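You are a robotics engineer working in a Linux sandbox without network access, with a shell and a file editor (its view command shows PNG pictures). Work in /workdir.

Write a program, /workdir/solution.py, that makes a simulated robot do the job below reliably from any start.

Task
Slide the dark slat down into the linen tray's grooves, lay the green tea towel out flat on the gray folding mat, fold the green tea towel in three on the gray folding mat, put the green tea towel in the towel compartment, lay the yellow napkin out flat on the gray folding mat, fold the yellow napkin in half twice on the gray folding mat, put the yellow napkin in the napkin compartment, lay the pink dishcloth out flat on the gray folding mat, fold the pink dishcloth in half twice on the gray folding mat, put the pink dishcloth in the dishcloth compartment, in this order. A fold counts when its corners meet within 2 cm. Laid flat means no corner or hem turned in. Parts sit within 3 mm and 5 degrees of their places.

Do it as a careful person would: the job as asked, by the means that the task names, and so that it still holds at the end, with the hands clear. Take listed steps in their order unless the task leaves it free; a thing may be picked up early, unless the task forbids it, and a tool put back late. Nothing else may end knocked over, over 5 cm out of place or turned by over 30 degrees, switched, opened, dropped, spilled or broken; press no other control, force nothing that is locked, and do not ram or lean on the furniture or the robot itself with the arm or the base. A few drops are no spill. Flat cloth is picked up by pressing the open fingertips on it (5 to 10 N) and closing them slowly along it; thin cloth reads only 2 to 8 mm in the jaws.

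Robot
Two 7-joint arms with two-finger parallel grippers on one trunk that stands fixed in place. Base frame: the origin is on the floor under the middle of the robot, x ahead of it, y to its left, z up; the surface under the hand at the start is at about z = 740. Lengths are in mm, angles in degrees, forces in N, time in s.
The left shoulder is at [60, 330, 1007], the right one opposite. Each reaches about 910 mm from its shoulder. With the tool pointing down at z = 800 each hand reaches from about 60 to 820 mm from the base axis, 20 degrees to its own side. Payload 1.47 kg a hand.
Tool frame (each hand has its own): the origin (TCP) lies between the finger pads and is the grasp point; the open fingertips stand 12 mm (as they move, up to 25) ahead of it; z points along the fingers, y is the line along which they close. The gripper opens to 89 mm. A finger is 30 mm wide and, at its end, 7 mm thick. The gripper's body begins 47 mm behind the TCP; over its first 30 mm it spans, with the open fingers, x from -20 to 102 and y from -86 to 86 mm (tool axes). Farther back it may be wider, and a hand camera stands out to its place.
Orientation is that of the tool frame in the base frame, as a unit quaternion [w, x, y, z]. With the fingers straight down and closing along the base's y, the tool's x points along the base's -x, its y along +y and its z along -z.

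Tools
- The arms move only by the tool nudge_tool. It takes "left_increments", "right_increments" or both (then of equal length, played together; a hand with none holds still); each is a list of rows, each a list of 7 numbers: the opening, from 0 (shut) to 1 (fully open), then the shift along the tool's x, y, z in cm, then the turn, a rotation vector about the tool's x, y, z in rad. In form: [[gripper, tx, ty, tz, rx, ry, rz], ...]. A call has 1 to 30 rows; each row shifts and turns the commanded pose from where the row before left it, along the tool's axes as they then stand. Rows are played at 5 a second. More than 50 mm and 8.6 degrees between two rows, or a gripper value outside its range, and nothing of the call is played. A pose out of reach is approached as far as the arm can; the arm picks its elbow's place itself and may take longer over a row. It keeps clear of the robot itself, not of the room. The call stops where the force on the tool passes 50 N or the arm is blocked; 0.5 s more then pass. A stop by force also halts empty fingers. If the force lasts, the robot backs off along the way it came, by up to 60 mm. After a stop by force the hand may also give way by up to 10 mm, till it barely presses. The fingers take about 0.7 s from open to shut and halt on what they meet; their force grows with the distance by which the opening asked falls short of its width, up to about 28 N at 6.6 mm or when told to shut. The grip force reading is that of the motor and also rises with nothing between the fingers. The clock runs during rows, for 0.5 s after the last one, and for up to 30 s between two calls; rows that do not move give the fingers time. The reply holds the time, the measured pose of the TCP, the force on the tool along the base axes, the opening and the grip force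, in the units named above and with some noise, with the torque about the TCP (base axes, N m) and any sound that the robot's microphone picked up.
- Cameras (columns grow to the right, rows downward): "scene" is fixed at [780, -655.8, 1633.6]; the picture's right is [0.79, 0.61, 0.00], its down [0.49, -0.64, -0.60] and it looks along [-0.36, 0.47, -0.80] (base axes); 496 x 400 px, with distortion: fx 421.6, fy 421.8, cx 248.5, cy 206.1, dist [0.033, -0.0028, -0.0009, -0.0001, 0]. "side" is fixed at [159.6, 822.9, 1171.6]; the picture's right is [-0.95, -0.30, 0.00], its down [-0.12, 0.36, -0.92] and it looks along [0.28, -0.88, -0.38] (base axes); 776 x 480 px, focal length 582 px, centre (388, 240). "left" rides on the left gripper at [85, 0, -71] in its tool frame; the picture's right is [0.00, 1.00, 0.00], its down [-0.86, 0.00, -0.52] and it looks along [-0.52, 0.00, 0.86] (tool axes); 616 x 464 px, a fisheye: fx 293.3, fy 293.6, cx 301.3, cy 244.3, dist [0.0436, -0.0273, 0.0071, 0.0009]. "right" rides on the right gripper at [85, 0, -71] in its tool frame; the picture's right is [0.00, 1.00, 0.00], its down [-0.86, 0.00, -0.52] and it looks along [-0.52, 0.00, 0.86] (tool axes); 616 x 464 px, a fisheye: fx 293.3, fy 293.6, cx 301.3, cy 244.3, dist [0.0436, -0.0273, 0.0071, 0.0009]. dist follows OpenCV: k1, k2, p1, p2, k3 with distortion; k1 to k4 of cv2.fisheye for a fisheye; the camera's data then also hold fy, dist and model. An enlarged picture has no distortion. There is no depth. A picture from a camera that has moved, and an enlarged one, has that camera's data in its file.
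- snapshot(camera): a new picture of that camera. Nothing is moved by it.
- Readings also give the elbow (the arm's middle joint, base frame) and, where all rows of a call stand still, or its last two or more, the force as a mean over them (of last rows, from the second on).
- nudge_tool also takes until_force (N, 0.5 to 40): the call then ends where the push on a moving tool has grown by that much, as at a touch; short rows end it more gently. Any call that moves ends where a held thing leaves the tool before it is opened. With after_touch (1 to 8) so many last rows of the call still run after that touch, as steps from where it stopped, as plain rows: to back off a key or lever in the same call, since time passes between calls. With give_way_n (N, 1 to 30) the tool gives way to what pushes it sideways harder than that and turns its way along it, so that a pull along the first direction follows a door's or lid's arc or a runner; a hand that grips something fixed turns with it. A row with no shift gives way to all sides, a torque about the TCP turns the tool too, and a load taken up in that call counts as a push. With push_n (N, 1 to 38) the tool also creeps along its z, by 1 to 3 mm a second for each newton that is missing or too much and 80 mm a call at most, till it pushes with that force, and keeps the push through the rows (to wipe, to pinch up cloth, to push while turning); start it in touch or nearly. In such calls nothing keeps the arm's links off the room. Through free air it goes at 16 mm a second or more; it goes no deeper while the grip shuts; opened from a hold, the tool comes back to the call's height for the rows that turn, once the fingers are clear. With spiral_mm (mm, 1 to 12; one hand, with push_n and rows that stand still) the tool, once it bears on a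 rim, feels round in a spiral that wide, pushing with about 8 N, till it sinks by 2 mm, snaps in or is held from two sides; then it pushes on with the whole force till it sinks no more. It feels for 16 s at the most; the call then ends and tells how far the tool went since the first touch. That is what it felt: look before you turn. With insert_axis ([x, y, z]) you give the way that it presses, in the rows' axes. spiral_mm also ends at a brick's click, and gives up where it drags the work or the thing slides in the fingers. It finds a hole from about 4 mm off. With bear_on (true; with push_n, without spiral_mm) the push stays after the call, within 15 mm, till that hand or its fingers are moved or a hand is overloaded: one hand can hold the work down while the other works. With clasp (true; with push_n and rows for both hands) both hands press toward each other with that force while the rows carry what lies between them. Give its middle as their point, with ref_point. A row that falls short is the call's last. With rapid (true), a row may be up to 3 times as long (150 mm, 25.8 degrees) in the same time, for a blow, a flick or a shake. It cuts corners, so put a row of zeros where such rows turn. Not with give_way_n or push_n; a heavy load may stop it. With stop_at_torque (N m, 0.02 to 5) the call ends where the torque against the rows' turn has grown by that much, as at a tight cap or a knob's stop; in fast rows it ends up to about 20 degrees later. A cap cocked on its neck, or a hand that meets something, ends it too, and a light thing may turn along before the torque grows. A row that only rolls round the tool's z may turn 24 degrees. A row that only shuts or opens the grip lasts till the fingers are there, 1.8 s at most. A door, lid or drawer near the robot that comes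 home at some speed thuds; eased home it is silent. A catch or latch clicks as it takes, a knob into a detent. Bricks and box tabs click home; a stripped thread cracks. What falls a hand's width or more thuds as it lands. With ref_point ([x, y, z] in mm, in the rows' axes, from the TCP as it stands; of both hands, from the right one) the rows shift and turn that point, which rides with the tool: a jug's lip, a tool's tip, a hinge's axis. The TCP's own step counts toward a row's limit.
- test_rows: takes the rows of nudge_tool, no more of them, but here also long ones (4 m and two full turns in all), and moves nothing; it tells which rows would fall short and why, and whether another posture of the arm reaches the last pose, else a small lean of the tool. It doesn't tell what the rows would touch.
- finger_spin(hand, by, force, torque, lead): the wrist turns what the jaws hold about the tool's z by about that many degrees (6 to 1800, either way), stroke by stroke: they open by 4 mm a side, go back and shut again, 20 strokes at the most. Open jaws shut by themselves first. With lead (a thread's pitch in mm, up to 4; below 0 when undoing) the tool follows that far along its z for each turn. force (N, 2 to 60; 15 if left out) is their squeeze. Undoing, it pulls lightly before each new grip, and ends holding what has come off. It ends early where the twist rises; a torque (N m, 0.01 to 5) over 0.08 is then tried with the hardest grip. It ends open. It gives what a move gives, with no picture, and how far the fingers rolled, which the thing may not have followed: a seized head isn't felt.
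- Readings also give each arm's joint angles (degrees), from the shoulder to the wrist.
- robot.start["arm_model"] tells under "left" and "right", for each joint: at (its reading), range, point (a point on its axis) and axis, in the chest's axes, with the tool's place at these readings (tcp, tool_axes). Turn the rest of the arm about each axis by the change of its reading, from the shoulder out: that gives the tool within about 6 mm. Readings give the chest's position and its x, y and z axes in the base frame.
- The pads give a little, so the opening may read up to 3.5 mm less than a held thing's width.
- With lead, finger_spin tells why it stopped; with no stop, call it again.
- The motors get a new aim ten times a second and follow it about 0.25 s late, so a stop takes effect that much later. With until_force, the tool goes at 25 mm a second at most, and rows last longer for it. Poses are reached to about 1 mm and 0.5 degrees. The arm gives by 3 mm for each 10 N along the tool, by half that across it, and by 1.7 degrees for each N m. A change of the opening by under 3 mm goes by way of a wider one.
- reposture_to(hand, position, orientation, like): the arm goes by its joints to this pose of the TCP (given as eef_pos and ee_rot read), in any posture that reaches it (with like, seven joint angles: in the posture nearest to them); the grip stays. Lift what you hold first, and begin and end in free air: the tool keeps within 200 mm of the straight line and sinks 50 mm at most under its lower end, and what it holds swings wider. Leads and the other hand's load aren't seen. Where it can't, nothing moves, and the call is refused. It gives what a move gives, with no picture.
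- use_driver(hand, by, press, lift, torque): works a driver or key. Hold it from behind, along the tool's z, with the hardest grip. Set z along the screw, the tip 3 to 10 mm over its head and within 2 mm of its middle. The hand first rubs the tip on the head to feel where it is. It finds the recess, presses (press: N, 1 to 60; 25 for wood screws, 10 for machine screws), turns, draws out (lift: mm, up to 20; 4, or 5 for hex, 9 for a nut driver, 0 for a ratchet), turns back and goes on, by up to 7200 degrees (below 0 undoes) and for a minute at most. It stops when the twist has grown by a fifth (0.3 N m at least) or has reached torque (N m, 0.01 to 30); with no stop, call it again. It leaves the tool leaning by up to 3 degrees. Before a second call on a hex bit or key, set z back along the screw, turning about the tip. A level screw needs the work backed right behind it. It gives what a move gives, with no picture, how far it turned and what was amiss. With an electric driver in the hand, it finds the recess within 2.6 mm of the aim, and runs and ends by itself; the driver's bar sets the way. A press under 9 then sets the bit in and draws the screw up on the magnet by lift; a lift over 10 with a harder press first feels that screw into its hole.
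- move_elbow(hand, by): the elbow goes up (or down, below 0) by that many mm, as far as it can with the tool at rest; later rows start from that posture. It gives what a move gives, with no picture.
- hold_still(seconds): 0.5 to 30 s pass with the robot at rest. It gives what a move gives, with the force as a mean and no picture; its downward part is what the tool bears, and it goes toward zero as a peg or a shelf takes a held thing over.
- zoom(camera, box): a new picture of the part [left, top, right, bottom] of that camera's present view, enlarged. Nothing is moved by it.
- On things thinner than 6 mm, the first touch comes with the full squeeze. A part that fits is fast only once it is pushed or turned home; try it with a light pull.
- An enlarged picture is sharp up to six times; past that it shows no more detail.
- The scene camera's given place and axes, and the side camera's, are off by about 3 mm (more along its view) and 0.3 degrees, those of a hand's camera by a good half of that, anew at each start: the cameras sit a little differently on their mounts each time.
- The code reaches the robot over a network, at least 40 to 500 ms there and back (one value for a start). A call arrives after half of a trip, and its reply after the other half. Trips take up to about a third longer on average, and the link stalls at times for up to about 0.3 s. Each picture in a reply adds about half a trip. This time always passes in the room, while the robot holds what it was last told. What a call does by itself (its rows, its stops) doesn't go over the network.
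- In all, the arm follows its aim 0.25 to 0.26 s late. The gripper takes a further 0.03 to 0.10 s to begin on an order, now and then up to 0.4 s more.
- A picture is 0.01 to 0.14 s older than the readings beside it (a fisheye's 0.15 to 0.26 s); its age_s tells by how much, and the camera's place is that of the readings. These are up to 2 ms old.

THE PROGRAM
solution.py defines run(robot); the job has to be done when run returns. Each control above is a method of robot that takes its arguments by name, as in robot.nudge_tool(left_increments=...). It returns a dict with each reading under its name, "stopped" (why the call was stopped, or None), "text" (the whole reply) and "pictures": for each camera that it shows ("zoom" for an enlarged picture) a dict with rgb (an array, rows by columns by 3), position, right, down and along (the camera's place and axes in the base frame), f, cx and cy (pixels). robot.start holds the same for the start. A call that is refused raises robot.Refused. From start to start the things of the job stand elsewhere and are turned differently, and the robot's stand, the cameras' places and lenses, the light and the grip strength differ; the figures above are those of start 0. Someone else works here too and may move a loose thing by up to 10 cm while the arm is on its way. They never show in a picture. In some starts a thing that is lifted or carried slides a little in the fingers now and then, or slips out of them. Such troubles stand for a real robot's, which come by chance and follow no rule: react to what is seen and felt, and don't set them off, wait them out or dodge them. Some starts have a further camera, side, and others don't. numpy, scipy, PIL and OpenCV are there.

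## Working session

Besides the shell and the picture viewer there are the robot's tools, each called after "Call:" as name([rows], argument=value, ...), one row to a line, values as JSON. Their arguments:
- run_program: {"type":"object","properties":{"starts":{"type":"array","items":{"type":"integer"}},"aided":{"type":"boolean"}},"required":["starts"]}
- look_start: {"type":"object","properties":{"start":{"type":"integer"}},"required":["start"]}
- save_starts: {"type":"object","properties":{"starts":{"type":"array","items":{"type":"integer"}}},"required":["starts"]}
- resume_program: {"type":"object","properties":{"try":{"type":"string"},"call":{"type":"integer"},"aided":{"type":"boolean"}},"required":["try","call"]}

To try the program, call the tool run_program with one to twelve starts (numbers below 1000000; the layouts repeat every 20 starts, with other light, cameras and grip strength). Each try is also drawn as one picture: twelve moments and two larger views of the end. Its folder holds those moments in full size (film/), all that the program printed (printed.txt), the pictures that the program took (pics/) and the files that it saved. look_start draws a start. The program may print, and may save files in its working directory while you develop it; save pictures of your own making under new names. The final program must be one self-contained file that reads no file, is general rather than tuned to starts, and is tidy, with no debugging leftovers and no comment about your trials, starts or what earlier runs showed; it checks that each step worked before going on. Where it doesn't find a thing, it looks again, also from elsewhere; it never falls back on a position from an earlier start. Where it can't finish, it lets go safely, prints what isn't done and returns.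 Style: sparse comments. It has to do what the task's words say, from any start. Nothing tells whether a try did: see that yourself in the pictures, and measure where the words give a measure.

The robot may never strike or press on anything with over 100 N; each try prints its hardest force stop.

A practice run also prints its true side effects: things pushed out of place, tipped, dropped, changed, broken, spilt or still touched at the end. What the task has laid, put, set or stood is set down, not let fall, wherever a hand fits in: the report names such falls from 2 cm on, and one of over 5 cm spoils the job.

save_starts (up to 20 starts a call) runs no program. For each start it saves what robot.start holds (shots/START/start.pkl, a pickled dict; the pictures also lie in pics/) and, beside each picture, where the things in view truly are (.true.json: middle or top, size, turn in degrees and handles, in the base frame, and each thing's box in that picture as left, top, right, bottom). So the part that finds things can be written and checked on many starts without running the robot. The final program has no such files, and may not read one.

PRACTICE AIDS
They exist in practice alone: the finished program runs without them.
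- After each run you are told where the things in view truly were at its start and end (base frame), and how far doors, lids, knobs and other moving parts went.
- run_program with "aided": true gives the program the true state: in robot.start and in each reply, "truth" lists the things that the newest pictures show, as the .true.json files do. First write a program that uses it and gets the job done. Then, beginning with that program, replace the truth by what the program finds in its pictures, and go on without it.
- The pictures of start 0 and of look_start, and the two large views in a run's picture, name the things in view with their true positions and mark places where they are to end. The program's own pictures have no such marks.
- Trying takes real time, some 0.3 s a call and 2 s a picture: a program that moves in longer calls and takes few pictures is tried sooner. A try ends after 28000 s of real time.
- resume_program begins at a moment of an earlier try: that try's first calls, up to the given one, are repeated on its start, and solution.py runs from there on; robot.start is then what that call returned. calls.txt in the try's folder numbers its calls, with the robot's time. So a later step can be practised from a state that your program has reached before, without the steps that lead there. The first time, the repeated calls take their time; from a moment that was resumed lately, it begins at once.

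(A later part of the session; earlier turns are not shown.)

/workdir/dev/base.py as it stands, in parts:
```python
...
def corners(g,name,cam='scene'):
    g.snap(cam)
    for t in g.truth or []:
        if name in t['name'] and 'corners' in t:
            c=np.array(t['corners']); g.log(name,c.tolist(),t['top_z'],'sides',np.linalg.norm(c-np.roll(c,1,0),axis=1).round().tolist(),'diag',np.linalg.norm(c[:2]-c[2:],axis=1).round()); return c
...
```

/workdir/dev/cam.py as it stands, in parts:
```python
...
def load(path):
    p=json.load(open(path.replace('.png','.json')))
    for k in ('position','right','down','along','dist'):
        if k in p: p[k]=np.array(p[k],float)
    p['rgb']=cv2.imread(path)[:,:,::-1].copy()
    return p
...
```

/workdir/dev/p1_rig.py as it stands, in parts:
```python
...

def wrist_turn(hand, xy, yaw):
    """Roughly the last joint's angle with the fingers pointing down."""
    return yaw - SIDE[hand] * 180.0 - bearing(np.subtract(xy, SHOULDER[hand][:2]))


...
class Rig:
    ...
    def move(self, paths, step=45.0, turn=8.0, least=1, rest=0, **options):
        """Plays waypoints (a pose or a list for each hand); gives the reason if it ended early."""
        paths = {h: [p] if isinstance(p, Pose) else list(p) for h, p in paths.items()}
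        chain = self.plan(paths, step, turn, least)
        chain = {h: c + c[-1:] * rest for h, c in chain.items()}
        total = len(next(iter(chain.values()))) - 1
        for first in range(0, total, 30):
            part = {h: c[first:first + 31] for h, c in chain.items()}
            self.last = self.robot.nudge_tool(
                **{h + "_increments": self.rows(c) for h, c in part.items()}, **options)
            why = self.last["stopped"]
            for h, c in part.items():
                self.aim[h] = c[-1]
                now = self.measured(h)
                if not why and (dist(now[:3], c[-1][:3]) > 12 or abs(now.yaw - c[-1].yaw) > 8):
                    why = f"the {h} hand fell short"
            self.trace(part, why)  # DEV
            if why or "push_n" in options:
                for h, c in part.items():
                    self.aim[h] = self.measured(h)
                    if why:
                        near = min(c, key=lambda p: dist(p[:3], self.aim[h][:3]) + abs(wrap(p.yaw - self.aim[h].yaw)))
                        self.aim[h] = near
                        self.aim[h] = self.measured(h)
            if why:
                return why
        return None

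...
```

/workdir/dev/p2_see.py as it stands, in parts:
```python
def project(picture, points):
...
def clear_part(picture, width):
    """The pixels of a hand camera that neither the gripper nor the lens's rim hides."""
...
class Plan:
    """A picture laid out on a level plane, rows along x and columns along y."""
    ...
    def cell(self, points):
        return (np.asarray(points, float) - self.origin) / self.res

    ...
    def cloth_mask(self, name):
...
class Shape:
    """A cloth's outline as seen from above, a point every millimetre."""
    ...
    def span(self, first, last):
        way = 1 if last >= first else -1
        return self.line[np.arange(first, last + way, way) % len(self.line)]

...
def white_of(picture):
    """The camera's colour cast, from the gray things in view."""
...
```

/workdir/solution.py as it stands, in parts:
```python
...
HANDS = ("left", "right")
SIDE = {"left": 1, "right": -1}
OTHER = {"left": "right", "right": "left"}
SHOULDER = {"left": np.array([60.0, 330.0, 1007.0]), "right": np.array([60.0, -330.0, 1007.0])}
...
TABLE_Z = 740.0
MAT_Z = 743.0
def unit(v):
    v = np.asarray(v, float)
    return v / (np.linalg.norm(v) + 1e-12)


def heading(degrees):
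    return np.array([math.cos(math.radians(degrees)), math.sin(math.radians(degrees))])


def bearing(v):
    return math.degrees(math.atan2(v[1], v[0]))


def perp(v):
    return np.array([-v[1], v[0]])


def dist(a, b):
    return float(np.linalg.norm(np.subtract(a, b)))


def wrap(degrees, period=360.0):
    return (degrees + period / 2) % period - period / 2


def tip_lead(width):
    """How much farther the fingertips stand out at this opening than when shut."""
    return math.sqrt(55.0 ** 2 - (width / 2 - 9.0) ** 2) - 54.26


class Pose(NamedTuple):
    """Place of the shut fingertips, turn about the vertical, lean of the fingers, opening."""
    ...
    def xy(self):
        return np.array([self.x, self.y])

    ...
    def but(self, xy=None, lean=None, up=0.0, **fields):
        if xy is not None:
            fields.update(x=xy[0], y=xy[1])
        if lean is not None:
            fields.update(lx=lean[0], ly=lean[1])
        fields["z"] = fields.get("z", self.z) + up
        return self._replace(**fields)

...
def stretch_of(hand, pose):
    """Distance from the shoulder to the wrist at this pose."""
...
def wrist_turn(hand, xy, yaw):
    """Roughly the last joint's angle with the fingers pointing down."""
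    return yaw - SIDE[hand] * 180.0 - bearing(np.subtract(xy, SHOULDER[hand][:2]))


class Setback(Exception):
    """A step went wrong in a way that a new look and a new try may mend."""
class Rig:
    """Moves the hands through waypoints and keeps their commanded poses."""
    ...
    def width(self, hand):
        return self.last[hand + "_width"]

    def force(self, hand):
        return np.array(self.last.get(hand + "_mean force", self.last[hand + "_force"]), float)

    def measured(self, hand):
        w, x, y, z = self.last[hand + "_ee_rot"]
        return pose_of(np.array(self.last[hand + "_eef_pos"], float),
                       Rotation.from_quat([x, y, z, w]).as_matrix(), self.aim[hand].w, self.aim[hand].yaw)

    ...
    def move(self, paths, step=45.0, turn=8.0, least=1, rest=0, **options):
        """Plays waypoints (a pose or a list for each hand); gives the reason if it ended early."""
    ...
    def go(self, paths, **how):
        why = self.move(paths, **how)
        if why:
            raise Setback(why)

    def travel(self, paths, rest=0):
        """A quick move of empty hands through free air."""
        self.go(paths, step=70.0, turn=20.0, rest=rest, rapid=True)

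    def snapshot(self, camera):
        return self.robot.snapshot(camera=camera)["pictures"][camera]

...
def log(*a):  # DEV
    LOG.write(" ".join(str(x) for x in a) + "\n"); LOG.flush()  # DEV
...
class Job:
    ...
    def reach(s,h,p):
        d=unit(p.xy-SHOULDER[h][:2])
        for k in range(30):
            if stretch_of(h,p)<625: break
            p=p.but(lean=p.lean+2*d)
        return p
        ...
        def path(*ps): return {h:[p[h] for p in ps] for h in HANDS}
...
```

View /tmp/o.png

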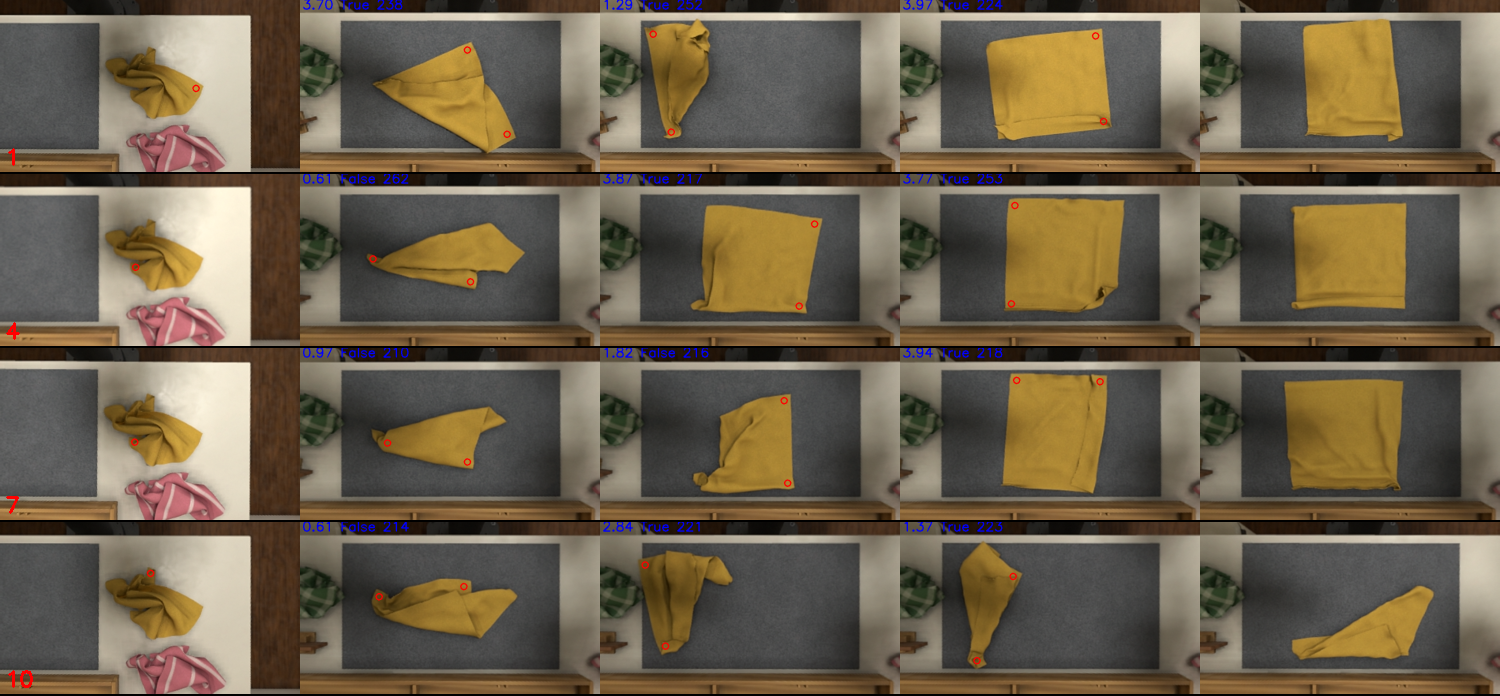

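```bash
cd /workdir; cat dev/mont.py; P=runs/005_start4/pics; python3 dev/mont.py 3 540 $P/056_left.png $P/057_right.png $P/061_scene.png $P/063_left.png $P/064_right.png $P/068_right.png
```

```text
import sys,glob,cv2,numpy as np,os
def montage(fs,cols=3,w=600,out='/tmp/o.png'):
    ims=[]
    for f in fs:
        im=cv2.imread(f) if isinstance(f,str) else f
        h=int(w*0.76); s=min(w/im.shape[1],h/im.shape[0])
        im=cv2.resize(im,None,fx=s,fy=s,interpolation=cv2.INTER_AREA if s<1 else cv2.INTER_CUBIC)
        c=np.zeros((h,w,3),np.uint8); c[:im.shape[0],:im.shape[1]]=im[:h,:w]
        if isinstance(f,str): cv2.putText(c,os.path.basename(f)[:-4],(4,14),0,0.5,(0,255,255),1)
        ims.append(c)
    while len(ims)%cols: ims.append(np.zeros_like(ims[0]))
    cv2.imwrite(out,np.vstack([np.hstack(ims[i:i+cols]) for i in range(0,len(ims),cols)]))
if __name__=='__main__':
    cols,w=int(sys.argv[1]),int(sys.argv[2])
    montage([f for f in sys.argv[3:] if not os.path.basename(f).startswith('000_')],cols,w)
```

View /tmp/o.png

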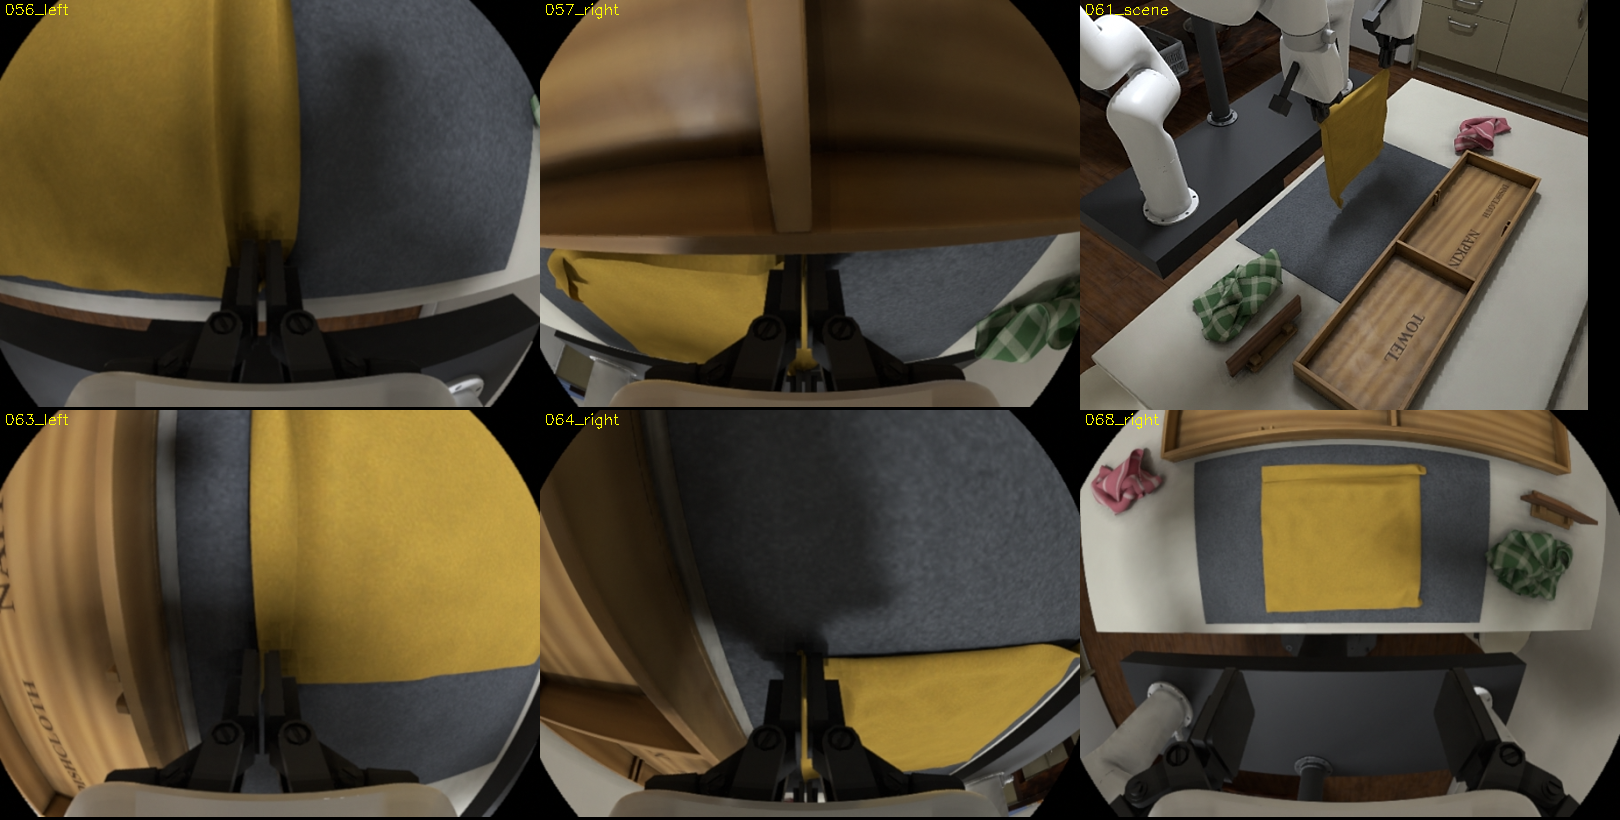

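```bash
cd /workdir; python3 - <<'E'
import pickle
s=pickle.load(open('shots/0/start.pkl','rb'))
print({h:[j['range'] for j in s['arm_model'][h]['joints']] if 'joints' in s['arm_model'][h] else s['arm_model'][h] for h in ('left','right')})
E
cat runs/005_start4/printed.txt | tail -20; python3 -c "
import json;d=json.load(open('/workdir/shots/0/pics/000_scene.true.json'));print(json.dumps(d)[:3000])"
```

```text
{'left': {'at': [39.47, -14.53, -13.61, 114.02, -3.44, 80.14, -153.11], 'range': [[-175.0, 175.0], [-116.0, 118.0], [-175.0, 175.0], [-3.0, 181.0], [-175.0, 175.0], [-95.0, 178.0], [-175.0, 175.0]], 'point': [[60.0, 330.0, 0.0], [60.0, 330.0, 0.0], [3.2, 376.7, 283.6], [49.2, 354.9, 296.4], [364.2, 200.5, 314.0], [364.2, 200.5, 314.0], [431.9, 166.2, 217.0]], 'axis': [[0.0, 0.0, -1.0], [0.6357, 0.7719, 0.0], [0.1937, -0.1595, -0.968], [0.442, 0.8951, -0.0591], [-0.8789, 0.4452, 0.1712], [0.4519, 0.8921, 0.0001], [0.0, -0.0001, 1.0]], 'slides': [False, False, False, False, False, False, False], 'tcp': [431.9, 166.2, 67.2], 'tool_axes': [[-1.0, -0.0004, 0.0], [-0.0004, 1.0, 0.0001], [0.0, 0.0001, -1.0]]}, 'right': {'at': [79.7, -35.24, -44.29, 116.92, -23.76, 89.9, -138.83], 'range': [[-175.0, 175.0], [-116.0, 118.0], [-175.0, 175.0], [-3.0, 181.0], [-175.0, 175.0], [-95.0, 178.0], [-175.0, 175.0]], 'point': [[60.0, -330.0, 0.0], [60.0, -330.0, 0.0], [29.8, -496.3, 239.3], [71.3, -472.7, 261.0], [349.7, -270.5, 331.4], [349.7, -270.5, 331.4], [406.9, -220.5, 234.4]], 'axis': [[0.0, 0.0, 1.0], [-0.9839, 0.1788, 0.0], [-0.1032, -0.5676, 0.8168], [-0.6023, 0.6892, 0.4029], [0.7525, 0.6586, -0.0016], [-0.6586, 0.7525, 0.0], [0.0001, 0.0001, -1.0]], 'slides': [False, False, False, False, False, False, False], 'tcp': [406.9, -220.5, 84.6], 'tool_axes': [[-1.0, -0.0004, -0.0001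], [-0.0004, 1.0, 0.0001], [0.0001, 0.0001, -1.0]]}}
{"time_s": 0.0, "things": [{"name": "dark slat", "centre": [469.0, -489.0, 773.0], "size": [8.0, 174.0, 50.0], "yaw": -6.0, "tilt": 0, "foot_top_z": [748.0, 798.0], "box": [141, 294, 210, 365]}, {"name": "green tea towel", "centre": [374.0, -418.0, 758.0], "corners": [[307.0, -489.0, 752.0], [418.0, -513.0, 750.0], [426.0, -357.0, 758.0], [358.0, -313.0, 774.0]], "top_z": 804.0, "box": [126, 243, 205, 328]}, {"name": "gray folding mat", "top": [401.0, -70.0, 743.0], "size": [500.0, 290.0], "yaw": -90.0}, {"name": "towel compartment", "top": [652.0, -314.0, 746.0], "size": [326.0, 172.0], "yaw": -90.0}, {"name": "yellow napkin", "centre": [387.0, 293.0, 759.0], "corners": [[310.0, 293.0, 741.0], [351.0, 198.0, 754.0], [472.0, 328.0, 741.0], [400.0, 419.0, 744.0]], "top_z": 792.0, "box": [304, 99, 368, 132]}, {"name": "napkin compartment", "top": [652.0, -53.0, 746.0], "size": [172.0, 172.0], "yaw": -90.0}, {"name": "pink dishcloth", "centre": [540.0, 346.0, 756.0], "corners": [[517.0, 250.0, 756.0], [596.0, 293.0, 756.0], [603.0, 435.0, 743.0], [529.0, 435.0, 752.0]], "top_z": 789.0, "box": [364, 108, 420, 146]}, {"name": "dishcloth compartment", "top": [652.0, 131.0, 746.0], "size": [172.0, 172.0], "yaw": -90.0}, {"name": "linen tray", "centre": [652.0, -130.0, 761.0], "size": [714.0, 192.0, 42.0], "yaw": -90.0, "tilt": 0, "foot_top_z": [740.0, 782.0], "box": [210, 146, 442, 414]}, {"name": "slat stand", "centre": [469.0, -489.0, 751.0], "size": [50.0, 110.0, 22.0], "yaw": -6.0, "tilt": 0, "foot_top_z": [740.0, 762.0], "box": [154, 308, 206, 361]}]}
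```

```bash
cd /workdir; cat > dev/p3_hold.py <<'E'


def reaching(hand, pose, axis=None):
    """The pose, leaning away from the shoulder (only along axis, if given) as far as the reach needs."""
    away = unit(pose.xy - SHOULDER[hand][:2])
    if axis is not None:
        away = axis * np.sign(axis @ away)
    for _ in range(24):
        if stretch_of(hand, pose) < 632:
            break
        pose = pose.but(lean=pose.lean + 2 * away)
    return pose


def track(*stages):
    return {h: [stage[h] for stage in stages] for h in stages[0]}


class Hold:
    """One or two pinches on a line of a cloth, to be laid down moving along the bearing `way`."""

    def __init__(self, spots, way, ridges=None):
        self.spots, self.hands = spots, list(spots)
        self.centre = np.mean(list(spots.values()), axis=0)
        self.gap, self.line = 0.0, way + 90
        if len(spots) == 2:
            self.gap = dist(*spots.values())
            self.line = 70 + wrap(bearing(spots["left"] - spots["right"]) - 70)
        self.flip = math.copysign(90, wrap(way - self.line))
        self.way = self.line + self.flip
        self.twist = {h: wrap(ridges[h] - self.line, 180) if ridges else 0.0 for h in spots}
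        self.base = {}

    def line_for(self, way):
        near = 70 if self.gap else self.line
        return near + wrap(way - self.flip - near)

    def suit(self, goals):
        """Turns each hand so that its wrist can follow to all goals (centre, way)."""
        for h in self.hands:
            stages = [(self.spots[h], self.line + self.twist[h])]
            for centre, way in goals:
                line = self.line_for(way)
                stages.append((centre + SIDE[h] * heading(line) * self.gap / 2, line))

            def cost(base):
                worst = max(abs(wrist_turn(h, xy, line + base)) for xy, line in stages)
                camera_between = self.gap > 0 and (base % 360 == 0) == (h == "left")
                return worst + 100 * max(worst - 163, 0) + 200 * camera_between * (self.gap < 250)
            self.base[h] = min(range(-720, 721, 180), key=cost)
        return self

    def tilt(self):
        return float(np.clip((190 - self.gap) * 0.25, 0, 22)) if self.gap else 0.0

    def grips(self, opening):
        out = {}
        for h in self.hands:
            ridge = heading(self.line + self.twist[h])
            pose = Pose(*self.spots[h], MAT_Z, self.line + self.twist[h] + self.base[h], w=opening)
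            out[h] = reaching(h, pose.but(lean=-SIDE[h] * ridge * self.tilt()), ridge)
        return out

    def poses(self, centre, z, way, gap=None, lean=(0.0, 0.0), level=False):
        line = self.line_for(way)
        ridge = heading(line)
        half = (self.gap if gap is None else gap) / 2
        return {h: reaching(h, Pose(*(centre + SIDE[h] * ridge * half), z, line + self.base[h],
                                    *(np.array(lean) - SIDE[h] * ridge * self.tilt())), ridge if level else None)
                for h in self.hands}


def sag(pose):
    """How much lower than their middle the leaning fingertips reach."""
    return 15.0 * abs(math.sin(math.radians(pose.lean @ heading(pose.yaw))))
E
cat >> dev/p2_see.py <<'E'


class Quad:
    """The four straight sides that fit an outline best, corners counter-clockwise."""

    def __init__(self, shape):
        line = shape.line
        self.corners = cv2.boxPoints(cv2.minAreaRect(line.astype(np.float32))).astype(float)
        if cv2.contourArea(self.corners.astype(np.float32), True) < 0:
            self.corners = self.corners[::-1]
        for band in (30, 14, 8):
            sides = []
            for a, b in zip(self.corners, np.roll(self.corners, -1, 0)):
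                along, across = (line - a) @ unit(b - a) / dist(a, b), (line - a) @ perp(unit(b - a))
                part = line[(along > 0.08) & (along < 0.92) & (np.abs(across) < band)]
                part = part if len(part) > 20 else np.array([a, b])
                sides.append((part.mean(0), np.linalg.svd(part - part.mean(0), full_matrices=False)[2][0]))
            self.corners = np.array([p + a * ((q - p) @ perp(b)) / (a @ perp(b) + 1e-9)
                                     for (p, a), (q, b) in zip(np.roll(np.array(sides), 1, 0), sides)])
        self.centre = self.corners.mean(0)
        self.sides = np.roll(self.corners, -1, 0) - self.corners
        self.lengths = np.linalg.norm(self.sides, axis=1)
        rim = np.concatenate([c + np.linspace(0, 1, 40)[:, None] * s for c, s in zip(self.corners, self.sides)])
        self.misfit = float(np.linalg.norm(rim[:, None] - line[None, ::2], axis=2).min(1).max())

    def facing(self, way):
        """Corners (front right, front left, back left, back right) seen along that bearing."""
        first = int(np.argmax(self.sides @ heading(way + 90) / self.lengths))
        return np.roll(self.corners, -first, 0)
E
cat > dev/e5.py <<'E'

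SIZE={'green':(420,270),'yellow':(260,260),'pink':(245,245)}
MATC=np.array([401.,-70.])
BOX={'green':np.array([652.,-314.]),'yellow':np.array([652.,-53.]),'pink':np.array([652.,131.])}
class Job:
    def __init__(s,robot,var):
        s.robot=robot; s.rig=Rig(robot); s.var=var
        s.white={h:white_of(robot.start['pictures'][h]) for h in HANDS}
        s.n=0
    def plan(s,h,box,z,res=1.):
        p=s.rig.snapshot(h)
        return Plan(p,clear_part(p,s.rig.aim[h].w),s.white[h],box,z,res)
    def park(s,h): return Pose(400,SIDE[h]*330-40,980,SIDE[h]*200,w=s.rig.aim[h].w)
    def over(s,h,xy,z=1040): return Pose(xy[0]-70,xy[1],z,SIDE[h]*180,12,0,89)
    def look(s,name,h='right',xy=MATC):
        s.rig.travel({h:reaching(h,s.over(h,xy)),OTHER[h]:s.park(OTHER[h])},rest=1)
        pl=s.plan(h,(xy[0]-200,xy[0]+260,xy[1]-340,xy[1]+340),745)
        sh=Shape(pl,pl.cloth_mask(name)); q=sh.quad=Quad(sh)
        s.im=np.clip(pl.rgb,0,255).astype(np.uint8)[:,:,::-1].copy(); s.pl=pl
        log('LOOK',s.n,name,'area',sh.area,sh.whole,'quad',q.lengths.round(),'misfit %.1f'%q.misfit,q.centre.round(),[(t.at.round().tolist(),round(t.angle),t.runs) for t in sh.tips])
        return sh
    def save(s,pts,txt=''):
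        for i,q in enumerate(pts): cv2.circle(s.im,tuple(int(v) for v in s.pl.cell(q)[::-1]),7,(0,0,255),2)
        cv2.putText(s.im,txt,(5,40),0,1,(255,0,0),2)
        cv2.imwrite('top%02d.png'%s.n,s.im); s.n+=1
    def scene(s,xy):
        sc=s.robot.start['pictures']['scene']; u,v=project(sc,[xy[0],xy[1],820])
        s.robot.zoom(camera='scene',box=[int(max(u-75,0)),int(max(v-60,0)),int(min(u+75,495)),int(min(v+60,399))])
    def floor(s,xy):
        if xy[0]>566 and -480<xy[1]<220: return 746.
        return MAT_Z if (abs(xy[0]-MATC[0])<145+10 and abs(xy[1]-MATC[1])<250+10) else TABLE_Z
    def pinch(s,grips,layers=1):
        rig=s.rig
        low={h:g.but(z=s.floor(g.xy)+tip_lead(g.w)+sag(g)+layers-1) for h,g in grips.items()}
        rig.travel({h:g.but(up=100) for h,g in low.items()})
        for attempt in range(2):
            rig.go({h:([g.but(up=14)] if not attempt else [g.but(up=8)])+[g.but(up=-0.5)] for h,g in low.items()},step=[45,8],rest=2)
            for k in range(3):
                f={h:rig.force(h)[2] for h in low}
                if min(f.values())>2: break
                rig.go({h:rig.aim[h].but(up=-2 if f[h]<=2 else 0) for h in low},rest=2)
            a={h:rig.aim[h].but(up=0.3*(rig.force(h)[2]-7)) for h in low}
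            rig.go({h:[p.but(xy=p.xy+heading(p.yaw)*1.5*(k%2),w=p.w*(1-k/3),up=tip_lead(p.w*(1-k/3))-tip_lead(p.w)) for k in (1,2,3)] for h,p in a.items()},rest=1)
            low={h:g.but(w=g.w+10) for h,g in low.items() if rig.width(h)<0.7}
            if not low: return
            log('EMPTY',list(low))
            rig.go({h:g.but(up=12) for h,g in low.items()},rest=1)
        raise Setback('empty pinch')
    def held(s,hands):
        if min(s.rig.width(h) for h in hands)<0.6: raise Setback('lost')
    def lay(s,hold,end,way,hang,run=50,edge=False,z=MAT_Z,lean=0):
        f=heading(way)
        P=lambda c,h,**k:hold.poses(c,z+h,way,**k)
        if edge:
            start=np.array([205.,end[1]])
            st=[P(start,hang+20,lean=(-25,0)),P(start,hang-45,lean=(-25,0))]
        else:
            start=end-f*(hang+run)
            st=[P(start,hang+15),P(start+f*(run+35),hang-35)]
        s.rig.go(st[0],rest=1); s.held(hold.hands)
        s.rig.go(track(st[1],P(end-f*35,32,lean=-f*lean),{h:p.but(up=sag(p)) for h,p in P(end,7,lean=-f*lean,level=True).items()}),step=[35,40,20])
    def spread(s,hold,way,w):
        rig=s.rig; f=heading(way)
        ps={h:rig.aim[h].but(z=s.floor(rig.aim[h].xy)+sag(rig.aim[h])) for h in hold.hands}
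        rig.go(ps,rest=2)
        ps={h:p.but(up=0.3*(rig.force(h)[2]-5)) for h,p in ps.items()}
        n=5
        rig.go({h:[p.but(xy=p.xy+f*(w/2*k/n+0.),w=w*(k-1)/n,up=tip_lead(w*k/n)) for k in range(1,n+1)]+[p.but(xy=p.xy+f*(w/2+1.5),w=w,up=tip_lead(w)),p.but(xy=p.xy+f*(w/2+2),w=w,up=15),p.but(xy=p.xy+f*(w/2+2),w=w,up=90)] for h,p in ps.items()})
    def sweep(s,hold,way,layers,far=30):
        rig=s.rig; f=heading(way)
        ps={h:rig.aim[h].but(z=s.floor(rig.aim[h].xy)+sag(rig.aim[h])+3+1.5*layers) for h in hold.hands}
        rig.go({h:[p.but(xy=p.xy+f*2,w=12),p.but(xy=p.xy+f*8,w=24),p.but(xy=p.xy+f*18,w=24),p.but(xy=p.xy+f*far,w=24,up=2),p.but(xy=p.xy+f*(far+3),w=24,up=20),p.but(xy=p.xy+f*far,w=24,up=90)] for h,p in ps.items()})
    def drag(s,name,sh,h,t):
        rig=s.rig
        at=t.at+t.inward*(20 if t.angle>60 else 26)
        s.save([at],'drag')
        sg=SIDE[h]
        yaw=sg*200+wrap(bearing(t.inward)+90-sg*200,180)
        s.pinch({h:reaching(h,Pose(*at,MAT_Z,yaw,w=36),heading(yaw))})
        s.trail(name,h,sg)
    def trail(s,name,h,sg):
        rig=s.rig; hang=math.hypot(*SIZE[name])-15; p=rig.aim[h]
        rig.go({h:[p.but(z=max(p.z,743+hang*.5)),Pose(400,-70+sg*230,743+hang+10,SIDE[h]*220)],OTHER[h]:s.park(OTHER[h]).but(y=-SIDE[h]*520,z=1000)})
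        s.held([h])
        p=rig.aim[h]; end=-70-sg*min(hang/2,225)
        rig.go({h:[p.but(xy=(400,end+sg*50),z=743+50),p.but(xy=(400,end),z=743+8)]})
        p=rig.aim[h]
        rig.go({h:[p.but(w=45,y=p.y-sg*5),p.but(w=45,y=p.y-sg*10,up=5),p.but(w=45,up=100)]})
    @staticmethod
    def corner(t): return math.exp(-((t.angle-90)/22)**2)*min(1,min(t.runs)/50)
    def choose(s,sh,name,w):
        L,W=SIZE[name]; out=[]; N=len(sh.line); C=s.corner
        def spot(t,edge):
            if t.angle<65: return t.at+t.inward*28
            n=perp(edge)*np.sign(perp(edge)@t.inward)
            return t.at+edge*19+n*(w/2+5)
        for a in sh.tips:
            for k,way in enumerate((1,-1)):
                n=a.runs[k]
                if n<190: continue
                i=a.index+way*(min(n,L)-20); e=unit(sh.line[i%N]-sh.line[(i-way*25)%N]); inn=perp(e)*way
                out.append((C(a)*(1+0.25*n/W),[spot(a,a.edges[k]),sh.line[i%N]+inn*(w/2+5)],[bearing(a.edges[k]),bearing(e)],bearing(-perp(a.edges[k])*way),'hem'))
            for b in sh.tips:
                d=dist(a.at,b.at)
                if d<185 or d>1.1*L or C(a)<C(b): continue
                u=unit(b.at-a.at); ka=int(np.argmax([e@u for e in a.edges])); kb=int(np.argmin([e@u for e in b.edges]))
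                way=1 if ka==0 else -1
                n=((b.index-a.index)*way)%N; part=sh.span(a.index,a.index+n*way)
                dev=np.abs((part-a.at)@perp(u)).max()
                fit=math.exp(-(min(abs(n/L-1),abs(n/W-1))/.1)**2)*math.exp(-(dev/25)**2)
                sc=C(a)*(0.6+0.7*C(b)+fit*(0.6+1.5*C(b)))+0.1*fit*(n>330)
                out.append((sc,[spot(a,a.edges[ka]),spot(b,b.edges[kb])],[bearing(a.edges[ka]),bearing(b.edges[kb])],bearing(-perp(u)*way),'pair %.1f'%fit))
        out=[o for o in out if all(245<p[0]<528 for p in o[1])]
        return max(out,key=lambda o:o[0]) if out else (0,None,None,None,None)
    def assign(s,pts,ridges,way):
        c=(pts[0]+pts[1])/2; mid=50 if c[1]<-100 else 70
        order=(0,1) if (pts[0]-pts[1])@heading(mid)>0 else (1,0)
        return Hold({h:pts[i] for h,i in zip(HANDS,order)},way,ridges and {h:ridges[i] for h,i in zip(HANDS,order)})
    def two(s,name,sh):
        rig=s.rig; L,W=SIZE[name]; w=s.var['w']
        sc,pts,ridges,way,kind=s.choose(sh,name,w)
        if sc<0.45:
            t=max([t for t in sh.tips if 245<t.at[0]<535],key=s.corner)
            return s.drag(name,sh,'left' if t.at[1]>-70 else 'right',t)
        hold=s.assign(pts,ridges,way)
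        s.save(pts,'%.2f %s f%d'%(sc,kind,hold.flip))
        ways=(0,-90) if hold.flip<0 else (180,90)
        hold.suit([(np.array([205.,-70]) if ways[0]==0 else np.array([540.,-70]),ways[0]),(np.array([400.,-270]),ways[1]),(np.array([400.,180]),ways[1])] if name=='green' else
                  [(np.array([205.,-70]),0)] if hold.flip<0 else [(np.array([400.,-230]),90),(np.array([400.,70]),90)])
        s.pinch(hold.grips(w))
        mid=(hold.centre+MATC)/2
        rig.go(track(hold.poses(hold.centre,MAT_Z+70,hold.way),hold.poses(np.array([390.,mid[1]]),MAT_Z+(L if L>W else W)*0.8,hold.way,gap=hold.gap-4)),rest=1)
        s.held(HANDS)
        w0=ways[0] if abs(hold.line-90)<45 else ways[1]
        c=np.array([400.,-70.]); z=rig.aim['left'].z
        rig.go(hold.poses(c,z,w0,gap=hold.gap-4))
        why=rig.move(hold.poses(c,z,w0,gap=min(hold.gap+150,math.hypot(L,W))),step=6,until_force=2.5)
        hold.gap=dist(rig.measured('left').xy,rig.measured('right').xy)-3
        log('STRETCH',hold.gap,bool(why),rig.width('left'),rig.width('right'))
        s.held(HANDS)
        long=L>W and hold.gap>W+20
        hang=(W if long else L)-w/2-5
        if long or (L==W and hold.flip<0): way=ways[0]
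        else: way=ways[1]
        f=heading(way); end=MATC+f*((hang+w/2+5)/2-w-5)
        if way==180:
            P=lambda x,h:hold.poses(np.array([x,-70.]),MAT_Z+h,180)
            rig.go(P(590,hang+55),rest=1); s.held(HANDS)
            rig.go(track(P(575,hang-10),P(end[0]+35,32),P(end[0],7)),step=[35,40,20])
        else: s.lay(hold,end,way,hang,edge=way==0)
        s.spread(hold,way,w+14)
    def flat(s,name,sh):
        L,W=SIZE[name]; l=np.sort(sh.quad.lengths); tol=12 if name!='pink' else 25
        return sh.quad.misfit<9 and l[0]>W-tol and l[2]>L-tol
    def flatten(s,name,h,xy):
        sh=s.look(name,h,xy)
        t=max([t for t in sh.tips if name!='green' or t.at[0]<425],key=lambda t:s.corner(t))
        s.drag(name,sh,h,t)
        for k in range(5):
            sh=s.look(name)
            if s.flat(name,sh): log('FLAT',k,s.rig.last['time_s']); return sh
            if s.rig.last['time_s']>125: break
            try: s.two(name,sh)
            except Setback as e: s.recover(e)
        s.save([],'not flat')
    def recover(s,e):
        log('SETBACK',e); print(str(e)[:60])
        s.rig.move({h:[p.but(w=40),p.but(w=40,z=max(p.z,900))] for h,p in s.rig.aim.items()})
    def halve(s,name,sh,way,hands,layers):
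        c=sh.quad.facing(way); w=s.var['w']+6*(layers-1)
        a,b=(c[0]+c[3])/2,(c[1]+c[2])/2; u=unit(b-a); half=(dist(c[0],c[3])+dist(c[1],c[2]))/4
        if hands==2: hold=s.assign([a+u*19,b-u*19],None,bearing(u)-90)
        else: hold=Hold({'right':(a+b)/2},bearing(u)-90)
        s.save(hold.spots.values(),'halve')
        f=heading(way); end=MATC+f*(half/2-w/2)
        hold.suit([(end,way),(end-f*180,way)])
        s.pinch(hold.grips(w),layers)
        s.rig.go(hold.poses(hold.centre,MAT_Z+half+10,hold.way),rest=1); s.scene(hold.centre)
        s.lay(hold,end,way,half-w/2,run=60,lean=s.var['lean'])
        s.sweep(hold,way,2*layers)
    def classic(s,name,sh,way):
        c=sh.quad.facing(way); w=s.var['w']; u=unit(c[2]-c[3]); f=-perp(u); m=w/2+3
        pts=[c[3]+u*19+f*m,c[2]-u*19+f*m]; goal=(c[0]+c[1])/2-f*(m+w/2)
        hold=s.assign(pts,None,bearing(f)); s.save(pts,'classic')
        hold.suit([(goal,hold.way)]); s.pinch(hold.grips(w))
        R=dist(goal,hold.centre)/2; mid=(goal+hold.centre)/2
        s.rig.go(track(*[hold.poses(mid-f*R*math.cos(a),MAT_Z+7+0.75*R*math.sin(a),hold.way,lean=-f*s.var['lean']*a/3.14) for a in np.linspace(0.3,math.pi,8)]))
        s.sweep(hold,hold.way,2,far=40)
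    def zfold(s,name,sh,way):
        c=sh.quad.facing(way); w=s.var['w']
        a,b=c[3]+(c[0]-c[3])/3,c[2]+(c[1]-c[2])/3; u=unit(b-a); f=-perp(u); third=(dist(c[0],c[3])+dist(c[1],c[2]))/6
        hold=s.assign([a+u*19,b-u*19],None,bearing(f)); s.save(hold.spots.values(),'Z')
        goal=(c[0]+c[1])/2-f*(w/2); crease=hold.centre+f*third
        hold.suit([(goal,hold.way)]); s.pinch(hold.grips(w))
        R=third-w/2; g=bearing(u)-90; P=lambda q,z,l=0:hold.poses(q,MAT_Z+z,g,lean=-f*l)
        s.rig.go(track(P(hold.centre+f*25,60),P(crease-f*20,R+5),P(crease+f*10,R+8)),rest=1); s.scene(crease)
        s.rig.go(track(P(crease+f*R*0.5,R*0.8),P(crease+f*R*0.85,R*0.4,s.var['lean']),P(goal,8,s.var['lean'])),step=25)
        s.sweep(hold,g,3)
    def stow(s,name,sh,side,way,layers):
        c=sh.quad.facing(side); u=unit(c[1]-c[0]); f=-perp(u); w=s.var['w']+14; m=w/2+6
        length=dist((c[0]+c[1])/2,(c[2]+c[3])/2); h='left' if name=='pink' else 'right'
        hold=Hold({h:(c[0]+c[1])/2-f*m},bearing(f)); s.save(hold.spots.values(),'stow')
        g=heading(way); hang=length-m-w/2; end=BOX[name]+g*(hang-length/2)
        hold.suit([(end,way)])
        if h=='left': s.rig.travel({'right':s.park('right')})
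        s.pinch(hold.grips(w),layers)
        s.rig.go(hold.poses(hold.centre-f*hang*.6,MAT_Z+hang+50,hold.way),rest=1); s.scene(hold.centre)
        start=end-g*(hang+45); P=lambda q,z:hold.poses(q,746+z,way)
        s.rig.go(P(start,hang+55),rest=1); s.held([h])
        s.rig.go(track(P(start+g*20,hang+5),P(end-g*30,45),P(end,9)),step=25)
        s.scene(BOX[name])
        s.spread(hold,way,w)
        s.look(name,h,BOX[name]-[60,0]); s.save([],'end')
def probe(j):
    rig=j.rig
    def two(c,z,ph,gap,bl,br,tilt=0):
        u=heading(ph)
        return {h:reaching(h,Pose(*(np.array(c)+SIDE[h]*u*gap/2),z,ph+b,*(-SIDE[h]*u*tilt))) for h,b in zip(HANDS,(bl,br))}
    def tell(tag,why):
        l,r=rig.measured('left'),rig.measured('right')
        log('PROBE',tag,np.round(l[:3]),np.round(r[:3]),'gap %.0f'%dist(l.xy,r.xy),why)
    rig.travel(two((400,-70),900,90,300,180,-360))
    for tilt in (0,10,20):
        rig.move(two((400,-70),800,90,220,180,-360,tilt)); tell(('out',tilt),rig.move(two((400,-70),800,90,50,180,-360,tilt),step=6))
    rig.move(two((400,-70),850,90,300,180,-360)); rig.travel(two((400,-70),850,90,300,180,-180))
    tell('one in',rig.move(two((400,-70),800,90,80,180,-180),step=10))
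    rig.move(two((400,-70),850,90,260,180,-180))
    for z in (790,1150):
        tell(('to0',z),rig.move(two((400,-70),z,0,230,180,-180)))
        tell(('+y',z),rig.move(two((400,280),z,0,230,180,-180),step=25))
        tell(('-y',z),rig.move(two((400,-290),z+30,0,230,180,-180)))
    rig.move(two((400,-70),800,0,230,180,-180))
    tell('nearfar gap',rig.move(two((400,-70),800,0,80,180,-180),step=8))
    rig.move(two((400,-70),850,0,260,180,-180)); rig.move(two((400,-70),850,90,260,180,-180))
def run(robot):
    x=[t for t in robot.start['truth'] if t['name']=='dark slat'][0]['centre'][:2]
    idx=[[469,-489],[500,-452],[499,-445],[469,-459],[481,-468],[477,-496],[486,-482],[476,-466],[491,-445],[457,-454],[485,-435],[491,-431]].index(x)
    G,Y,K=('green','right',(380,-400)),('yellow','left',(400,300)),('pink','left',(520,340))
    (name,h,xy),w,lean,classic=[(G,30,0,0),(Y,30,0,0),(K,30,0,0),(G,22,20,0),(Y,22,20,0),(K,22,20,0),(G,30,20,0),(Y,30,20,1),(K,30,20,0),(Y,22,0,1),(Y,16,0,0),(Y,22,0,0)][idx]
    j=Job(robot,dict(w=w,lean=lean))
    if idx==11: probe(j)
    sh=j.flatten(name,h,xy)
    if not sh: return
    try:
        if name=='green':
            j.zfold(name,sh,90 if idx==3 else -90)
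            j.stow(name,j.look(name),0 if idx else 180,-90,3)
        else:
            if classic: j.classic(name,sh,0)
            else: j.halve(name,sh,0,2,1)
            j.halve(name,j.look(name),-90,1,2)
            j.stow(name,j.look(name),-90,0,4)
    except Setback as e:
        j.recover(e); j.look(name); j.save([],'failed')
E
cat dev/p[0-9]_*.py dev/e5.py > solution.py; python3 -c "import ast;ast.parse(open('/workdir/solution.py').read())"
```

```text
(no output)
```

```bash
cd /workdir; cat > dev/mock.py <<'E'
"""Kinematic stand-in for the robot: catches program errors before a real try."""
import pickle,json,numpy as np,cv2,math
from scipy.spatial.transform import Rotation as R
COL={'green':(70,120,60),'yellow':(200,160,45),'pink':(205,120,135)}
class Refused(Exception): pass
class Mock:
    Refused=Refused
    def __init__(s,start,script):
        s.start=pickle.load(open(f'/workdir/shots/{start}/start.pkl','rb'))
        s.start['truth']=json.load(open(f'/workdir/shots/{start}/pics/000_scene.true.json'))['things']
        s.p={};s.r={};s.w={};s.t=0;s.script=list(script);s.k=0
        for h in('left','right'):
            s.p[h]=np.array(s.start[h+'_eef_pos'],float);w,x,y,z=s.start[h+'_ee_rot'];s.r[h]=R.from_quat([x,y,z,w]).as_matrix();s.w[h]=89
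        s.rays={}
    def reply(s,stopped=None):
        o={'time_s':s.t,'stopped':stopped,'text':'x','pictures':{}}
        for h in s.p:
            x,y,z,w=R.from_matrix(s.r[h]).as_quat();o[h+'_eef_pos']=s.p[h].tolist();o[h+'_ee_rot']=[w,x,y,z];o[h+'_width']=max(s.w[h],2.)
            o[h+'_force']=[0,0,6 if s.p[h][2]<778 else 0];o[h+'_joint angles']=[0]*7;o[h+'_grip_force']=10;o[h+'_moment']=[0,0,0]
        return o
    def nudge_tool(s,left_increments=None,right_increments=None,rapid=False,until_force=None,**k):
        n=0
        for h,rows in(('left',left_increments),('right',right_increments)):
            if not rows: continue
            assert 1<=len(rows)<=30; assert n in(0,len(rows)); n=len(rows)
            was=s.w[h]
            for r in rows[:2] if until_force else rows:
                m=3 if rapid else 1
                assert np.isfinite(r).all() and np.linalg.norm(r[1:4])<=5*m and np.linalg.norm(r[4:])<=math.radians(8.6*m) and 0<=r[0]<=1,r
                s.p[h]=s.p[h]+s.r[h]@np.array(r[1:4])*10;s.r[h]=s.r[h]@R.from_rotvec(r[4:]).as_matrix();s.w[h]=r[0]*89
                if was<1 and s.w[h]>5 and s.p[h][2]<790: s.opened=True
                was=s.w[h]
        s.t+=n*.2+.6
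        return s.reply('force' if until_force else None)
    def zoom(s,camera,box): return {'pictures':{}}
    def snapshot(s,camera):
        if getattr(s,'opened',0): s.k=min(s.k+1,len(s.script)-1); s.opened=False
        pic=dict(s.start['pictures'][camera])
        if camera in s.p:
            A=s.r[camera];pic['position']=s.p[camera]+A@[85,0,-71];pic['right']=A@[0,1,0];pic['down']=A@[-.855,0,-.518];pic['along']=A@[-.518,0,.855]
            if camera not in s.rays:
                v,u=np.mgrid[:464,:616];a=(u-pic['cx'])/pic['f'];b=(v-pic['cy'])/pic['fy'];td=np.hypot(a,b)+1e-9;t=td.copy()
                for i in range(8): t=td/(1+sum(k*t**(2*j+2) for j,k in enumerate(pic['dist'])))
                s.rays[camera]=np.dstack([a/td*np.sin(t),b/td*np.sin(t),np.cos(t)])
            d=s.rays[camera]@np.array([pic['right'],pic['down'],pic['along']]);q=pic['position']+d*((745-pic['position'][2])/np.minimum(d[...,2],-1e-3))[...,None]
            tex=np.full((1000,1400,3),90,np.uint8)
            for name,poly in s.script[s.k]: cv2.fillPoly(tex,[np.int32(np.array(poly)[:,::-1]+[700,0])],COL[name])
            pic['rgb']=cv2.remap(tex,np.float32(q[...,1]+700),np.float32(q[...,0]),cv2.INTER_LINEAR,borderValue=(90,90,90))
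        return {'pictures':{camera:pic}}
def rect(c,a,b,deg=0):
    t=math.radians(deg);M=np.array([[math.cos(t),-math.sin(t)],[math.sin(t),math.cos(t)]])
    return np.array(c)+np.array([[-a,-b],[a,-b],[a,b],[-a,b]])/2@M.T
E
cat > /tmp/t.py <<'E'
import sys,os; sys.path.insert(0,'/workdir/dev'); os.makedirs('/tmp/mk',exist_ok=True); os.chdir('/tmp/mk')
from mock import *
src=open('/workdir/solution.py').read()
for idx in range(12):
    name='GYKGYKGYKYYY'[idx]; n={'G':'green','Y':'yellow','K':'pink'}[name]
    heap={'G':rect((374,-418),110,170,10),'Y':rect((387,293),120,170,30),'K':rect((540,346),80,170,0)}[name]
    cone=[[390,-250],[310,0],[480,120],[500,-40]] if idx%2 else rect((400,-70),240,200,25*idx)
    seq=[heap,cone]+([rect((400,-70),270,420,2),rect((400,-210),270,140),rect((652,-314),140,270)] if name=='G' else [rect((400,-70),260,260,3),rect((400,-70),130,260),rect((400,-70),130,130),rect((652,-53 if name=='Y' else 131),130,130)])
    g={}; exec(src,g); m=Mock(idx,[[(n,p)] for p in seq])
    old=g['Rig'].rows
    def rows(chain,old=old):
        return old(chain)
    oplan=g['Rig'].plan
    def plan(self,*a):
        c=oplan(self,*a)
        for h,ps in c.items():
            j=max(abs(g['wrist_turn'](h,p.xy,p.yaw)) for p in ps[1:]); st=max(g['stretch_of'](h,p) for p in ps[1:])
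            if j>170 or st>642: print('  LIMIT',idx,h,round(j),round(st),np.round(ps[-1]))
        return c
    g['Rig'].plan=plan
    g['run'](m); print(idx,n,round(m.t),m.k)
E
python3 /tmp/t.py
```

```text
  LIMIT 0 left 53 653 [ 510. -269.  836.  180.   10.    0.   44.]
  LIMIT 0 left 55 661 [ 525. -293.  842.  182.    6.   -8.   24.]
0 green 75 4
1 yellow 87 5
2 pink 89 5
3 green 79 4
4 yellow 87 5
5 pink 90 5
  LIMIT 6 left 53 658 [ 510. -269.  835.  180.    8.    0.   44.]
  LIMIT 6 left 55 656 [ 525. -293.  845.  182.   17.   -2.   24.]
6 green 77 4
7 yellow 83 5
8 pink 90 5
9 yellow 83 5
10 yellow 87 5
11 yellow 140 5
```

```bash
cd /workdir; python3 - <<'E'
p3=open('dev/p3_hold.py').read(); p1=open('dev/p1_rig.py').read()
i,j=p3.index('def reaching'),p3.index('def track')
fn=p3[i:j]; p3=p3[:i]+p3[j:]
p1=p1.replace('def wrist_turn',fn+'def wrist_turn')
p1=p1.replace("paths = {h: [p] if isinstance(p, Pose) else list(p) for h, p in paths.items()}","paths = {h: [reaching(h, q) for q in ([p] if isinstance(p, Pose) else p)] for h, p in paths.items()}")
open('dev/p3_hold.py','w').write(p3); open('dev/p1_rig.py','w').write(p1)
E
cat dev/p[0-9]_*.py dev/e5.py > solution.py; python3 /tmp/t.py
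```

```text
0 green 75 4
1 yellow 87 5
2 pink 89 5
3 green 79 4
4 yellow 87 5
5 pink 90 5
6 green 77 4
7 yellow 83 5
8 pink 90 5
9 yellow 83 5
10 yellow 87 5
11 yellow 140 5
```

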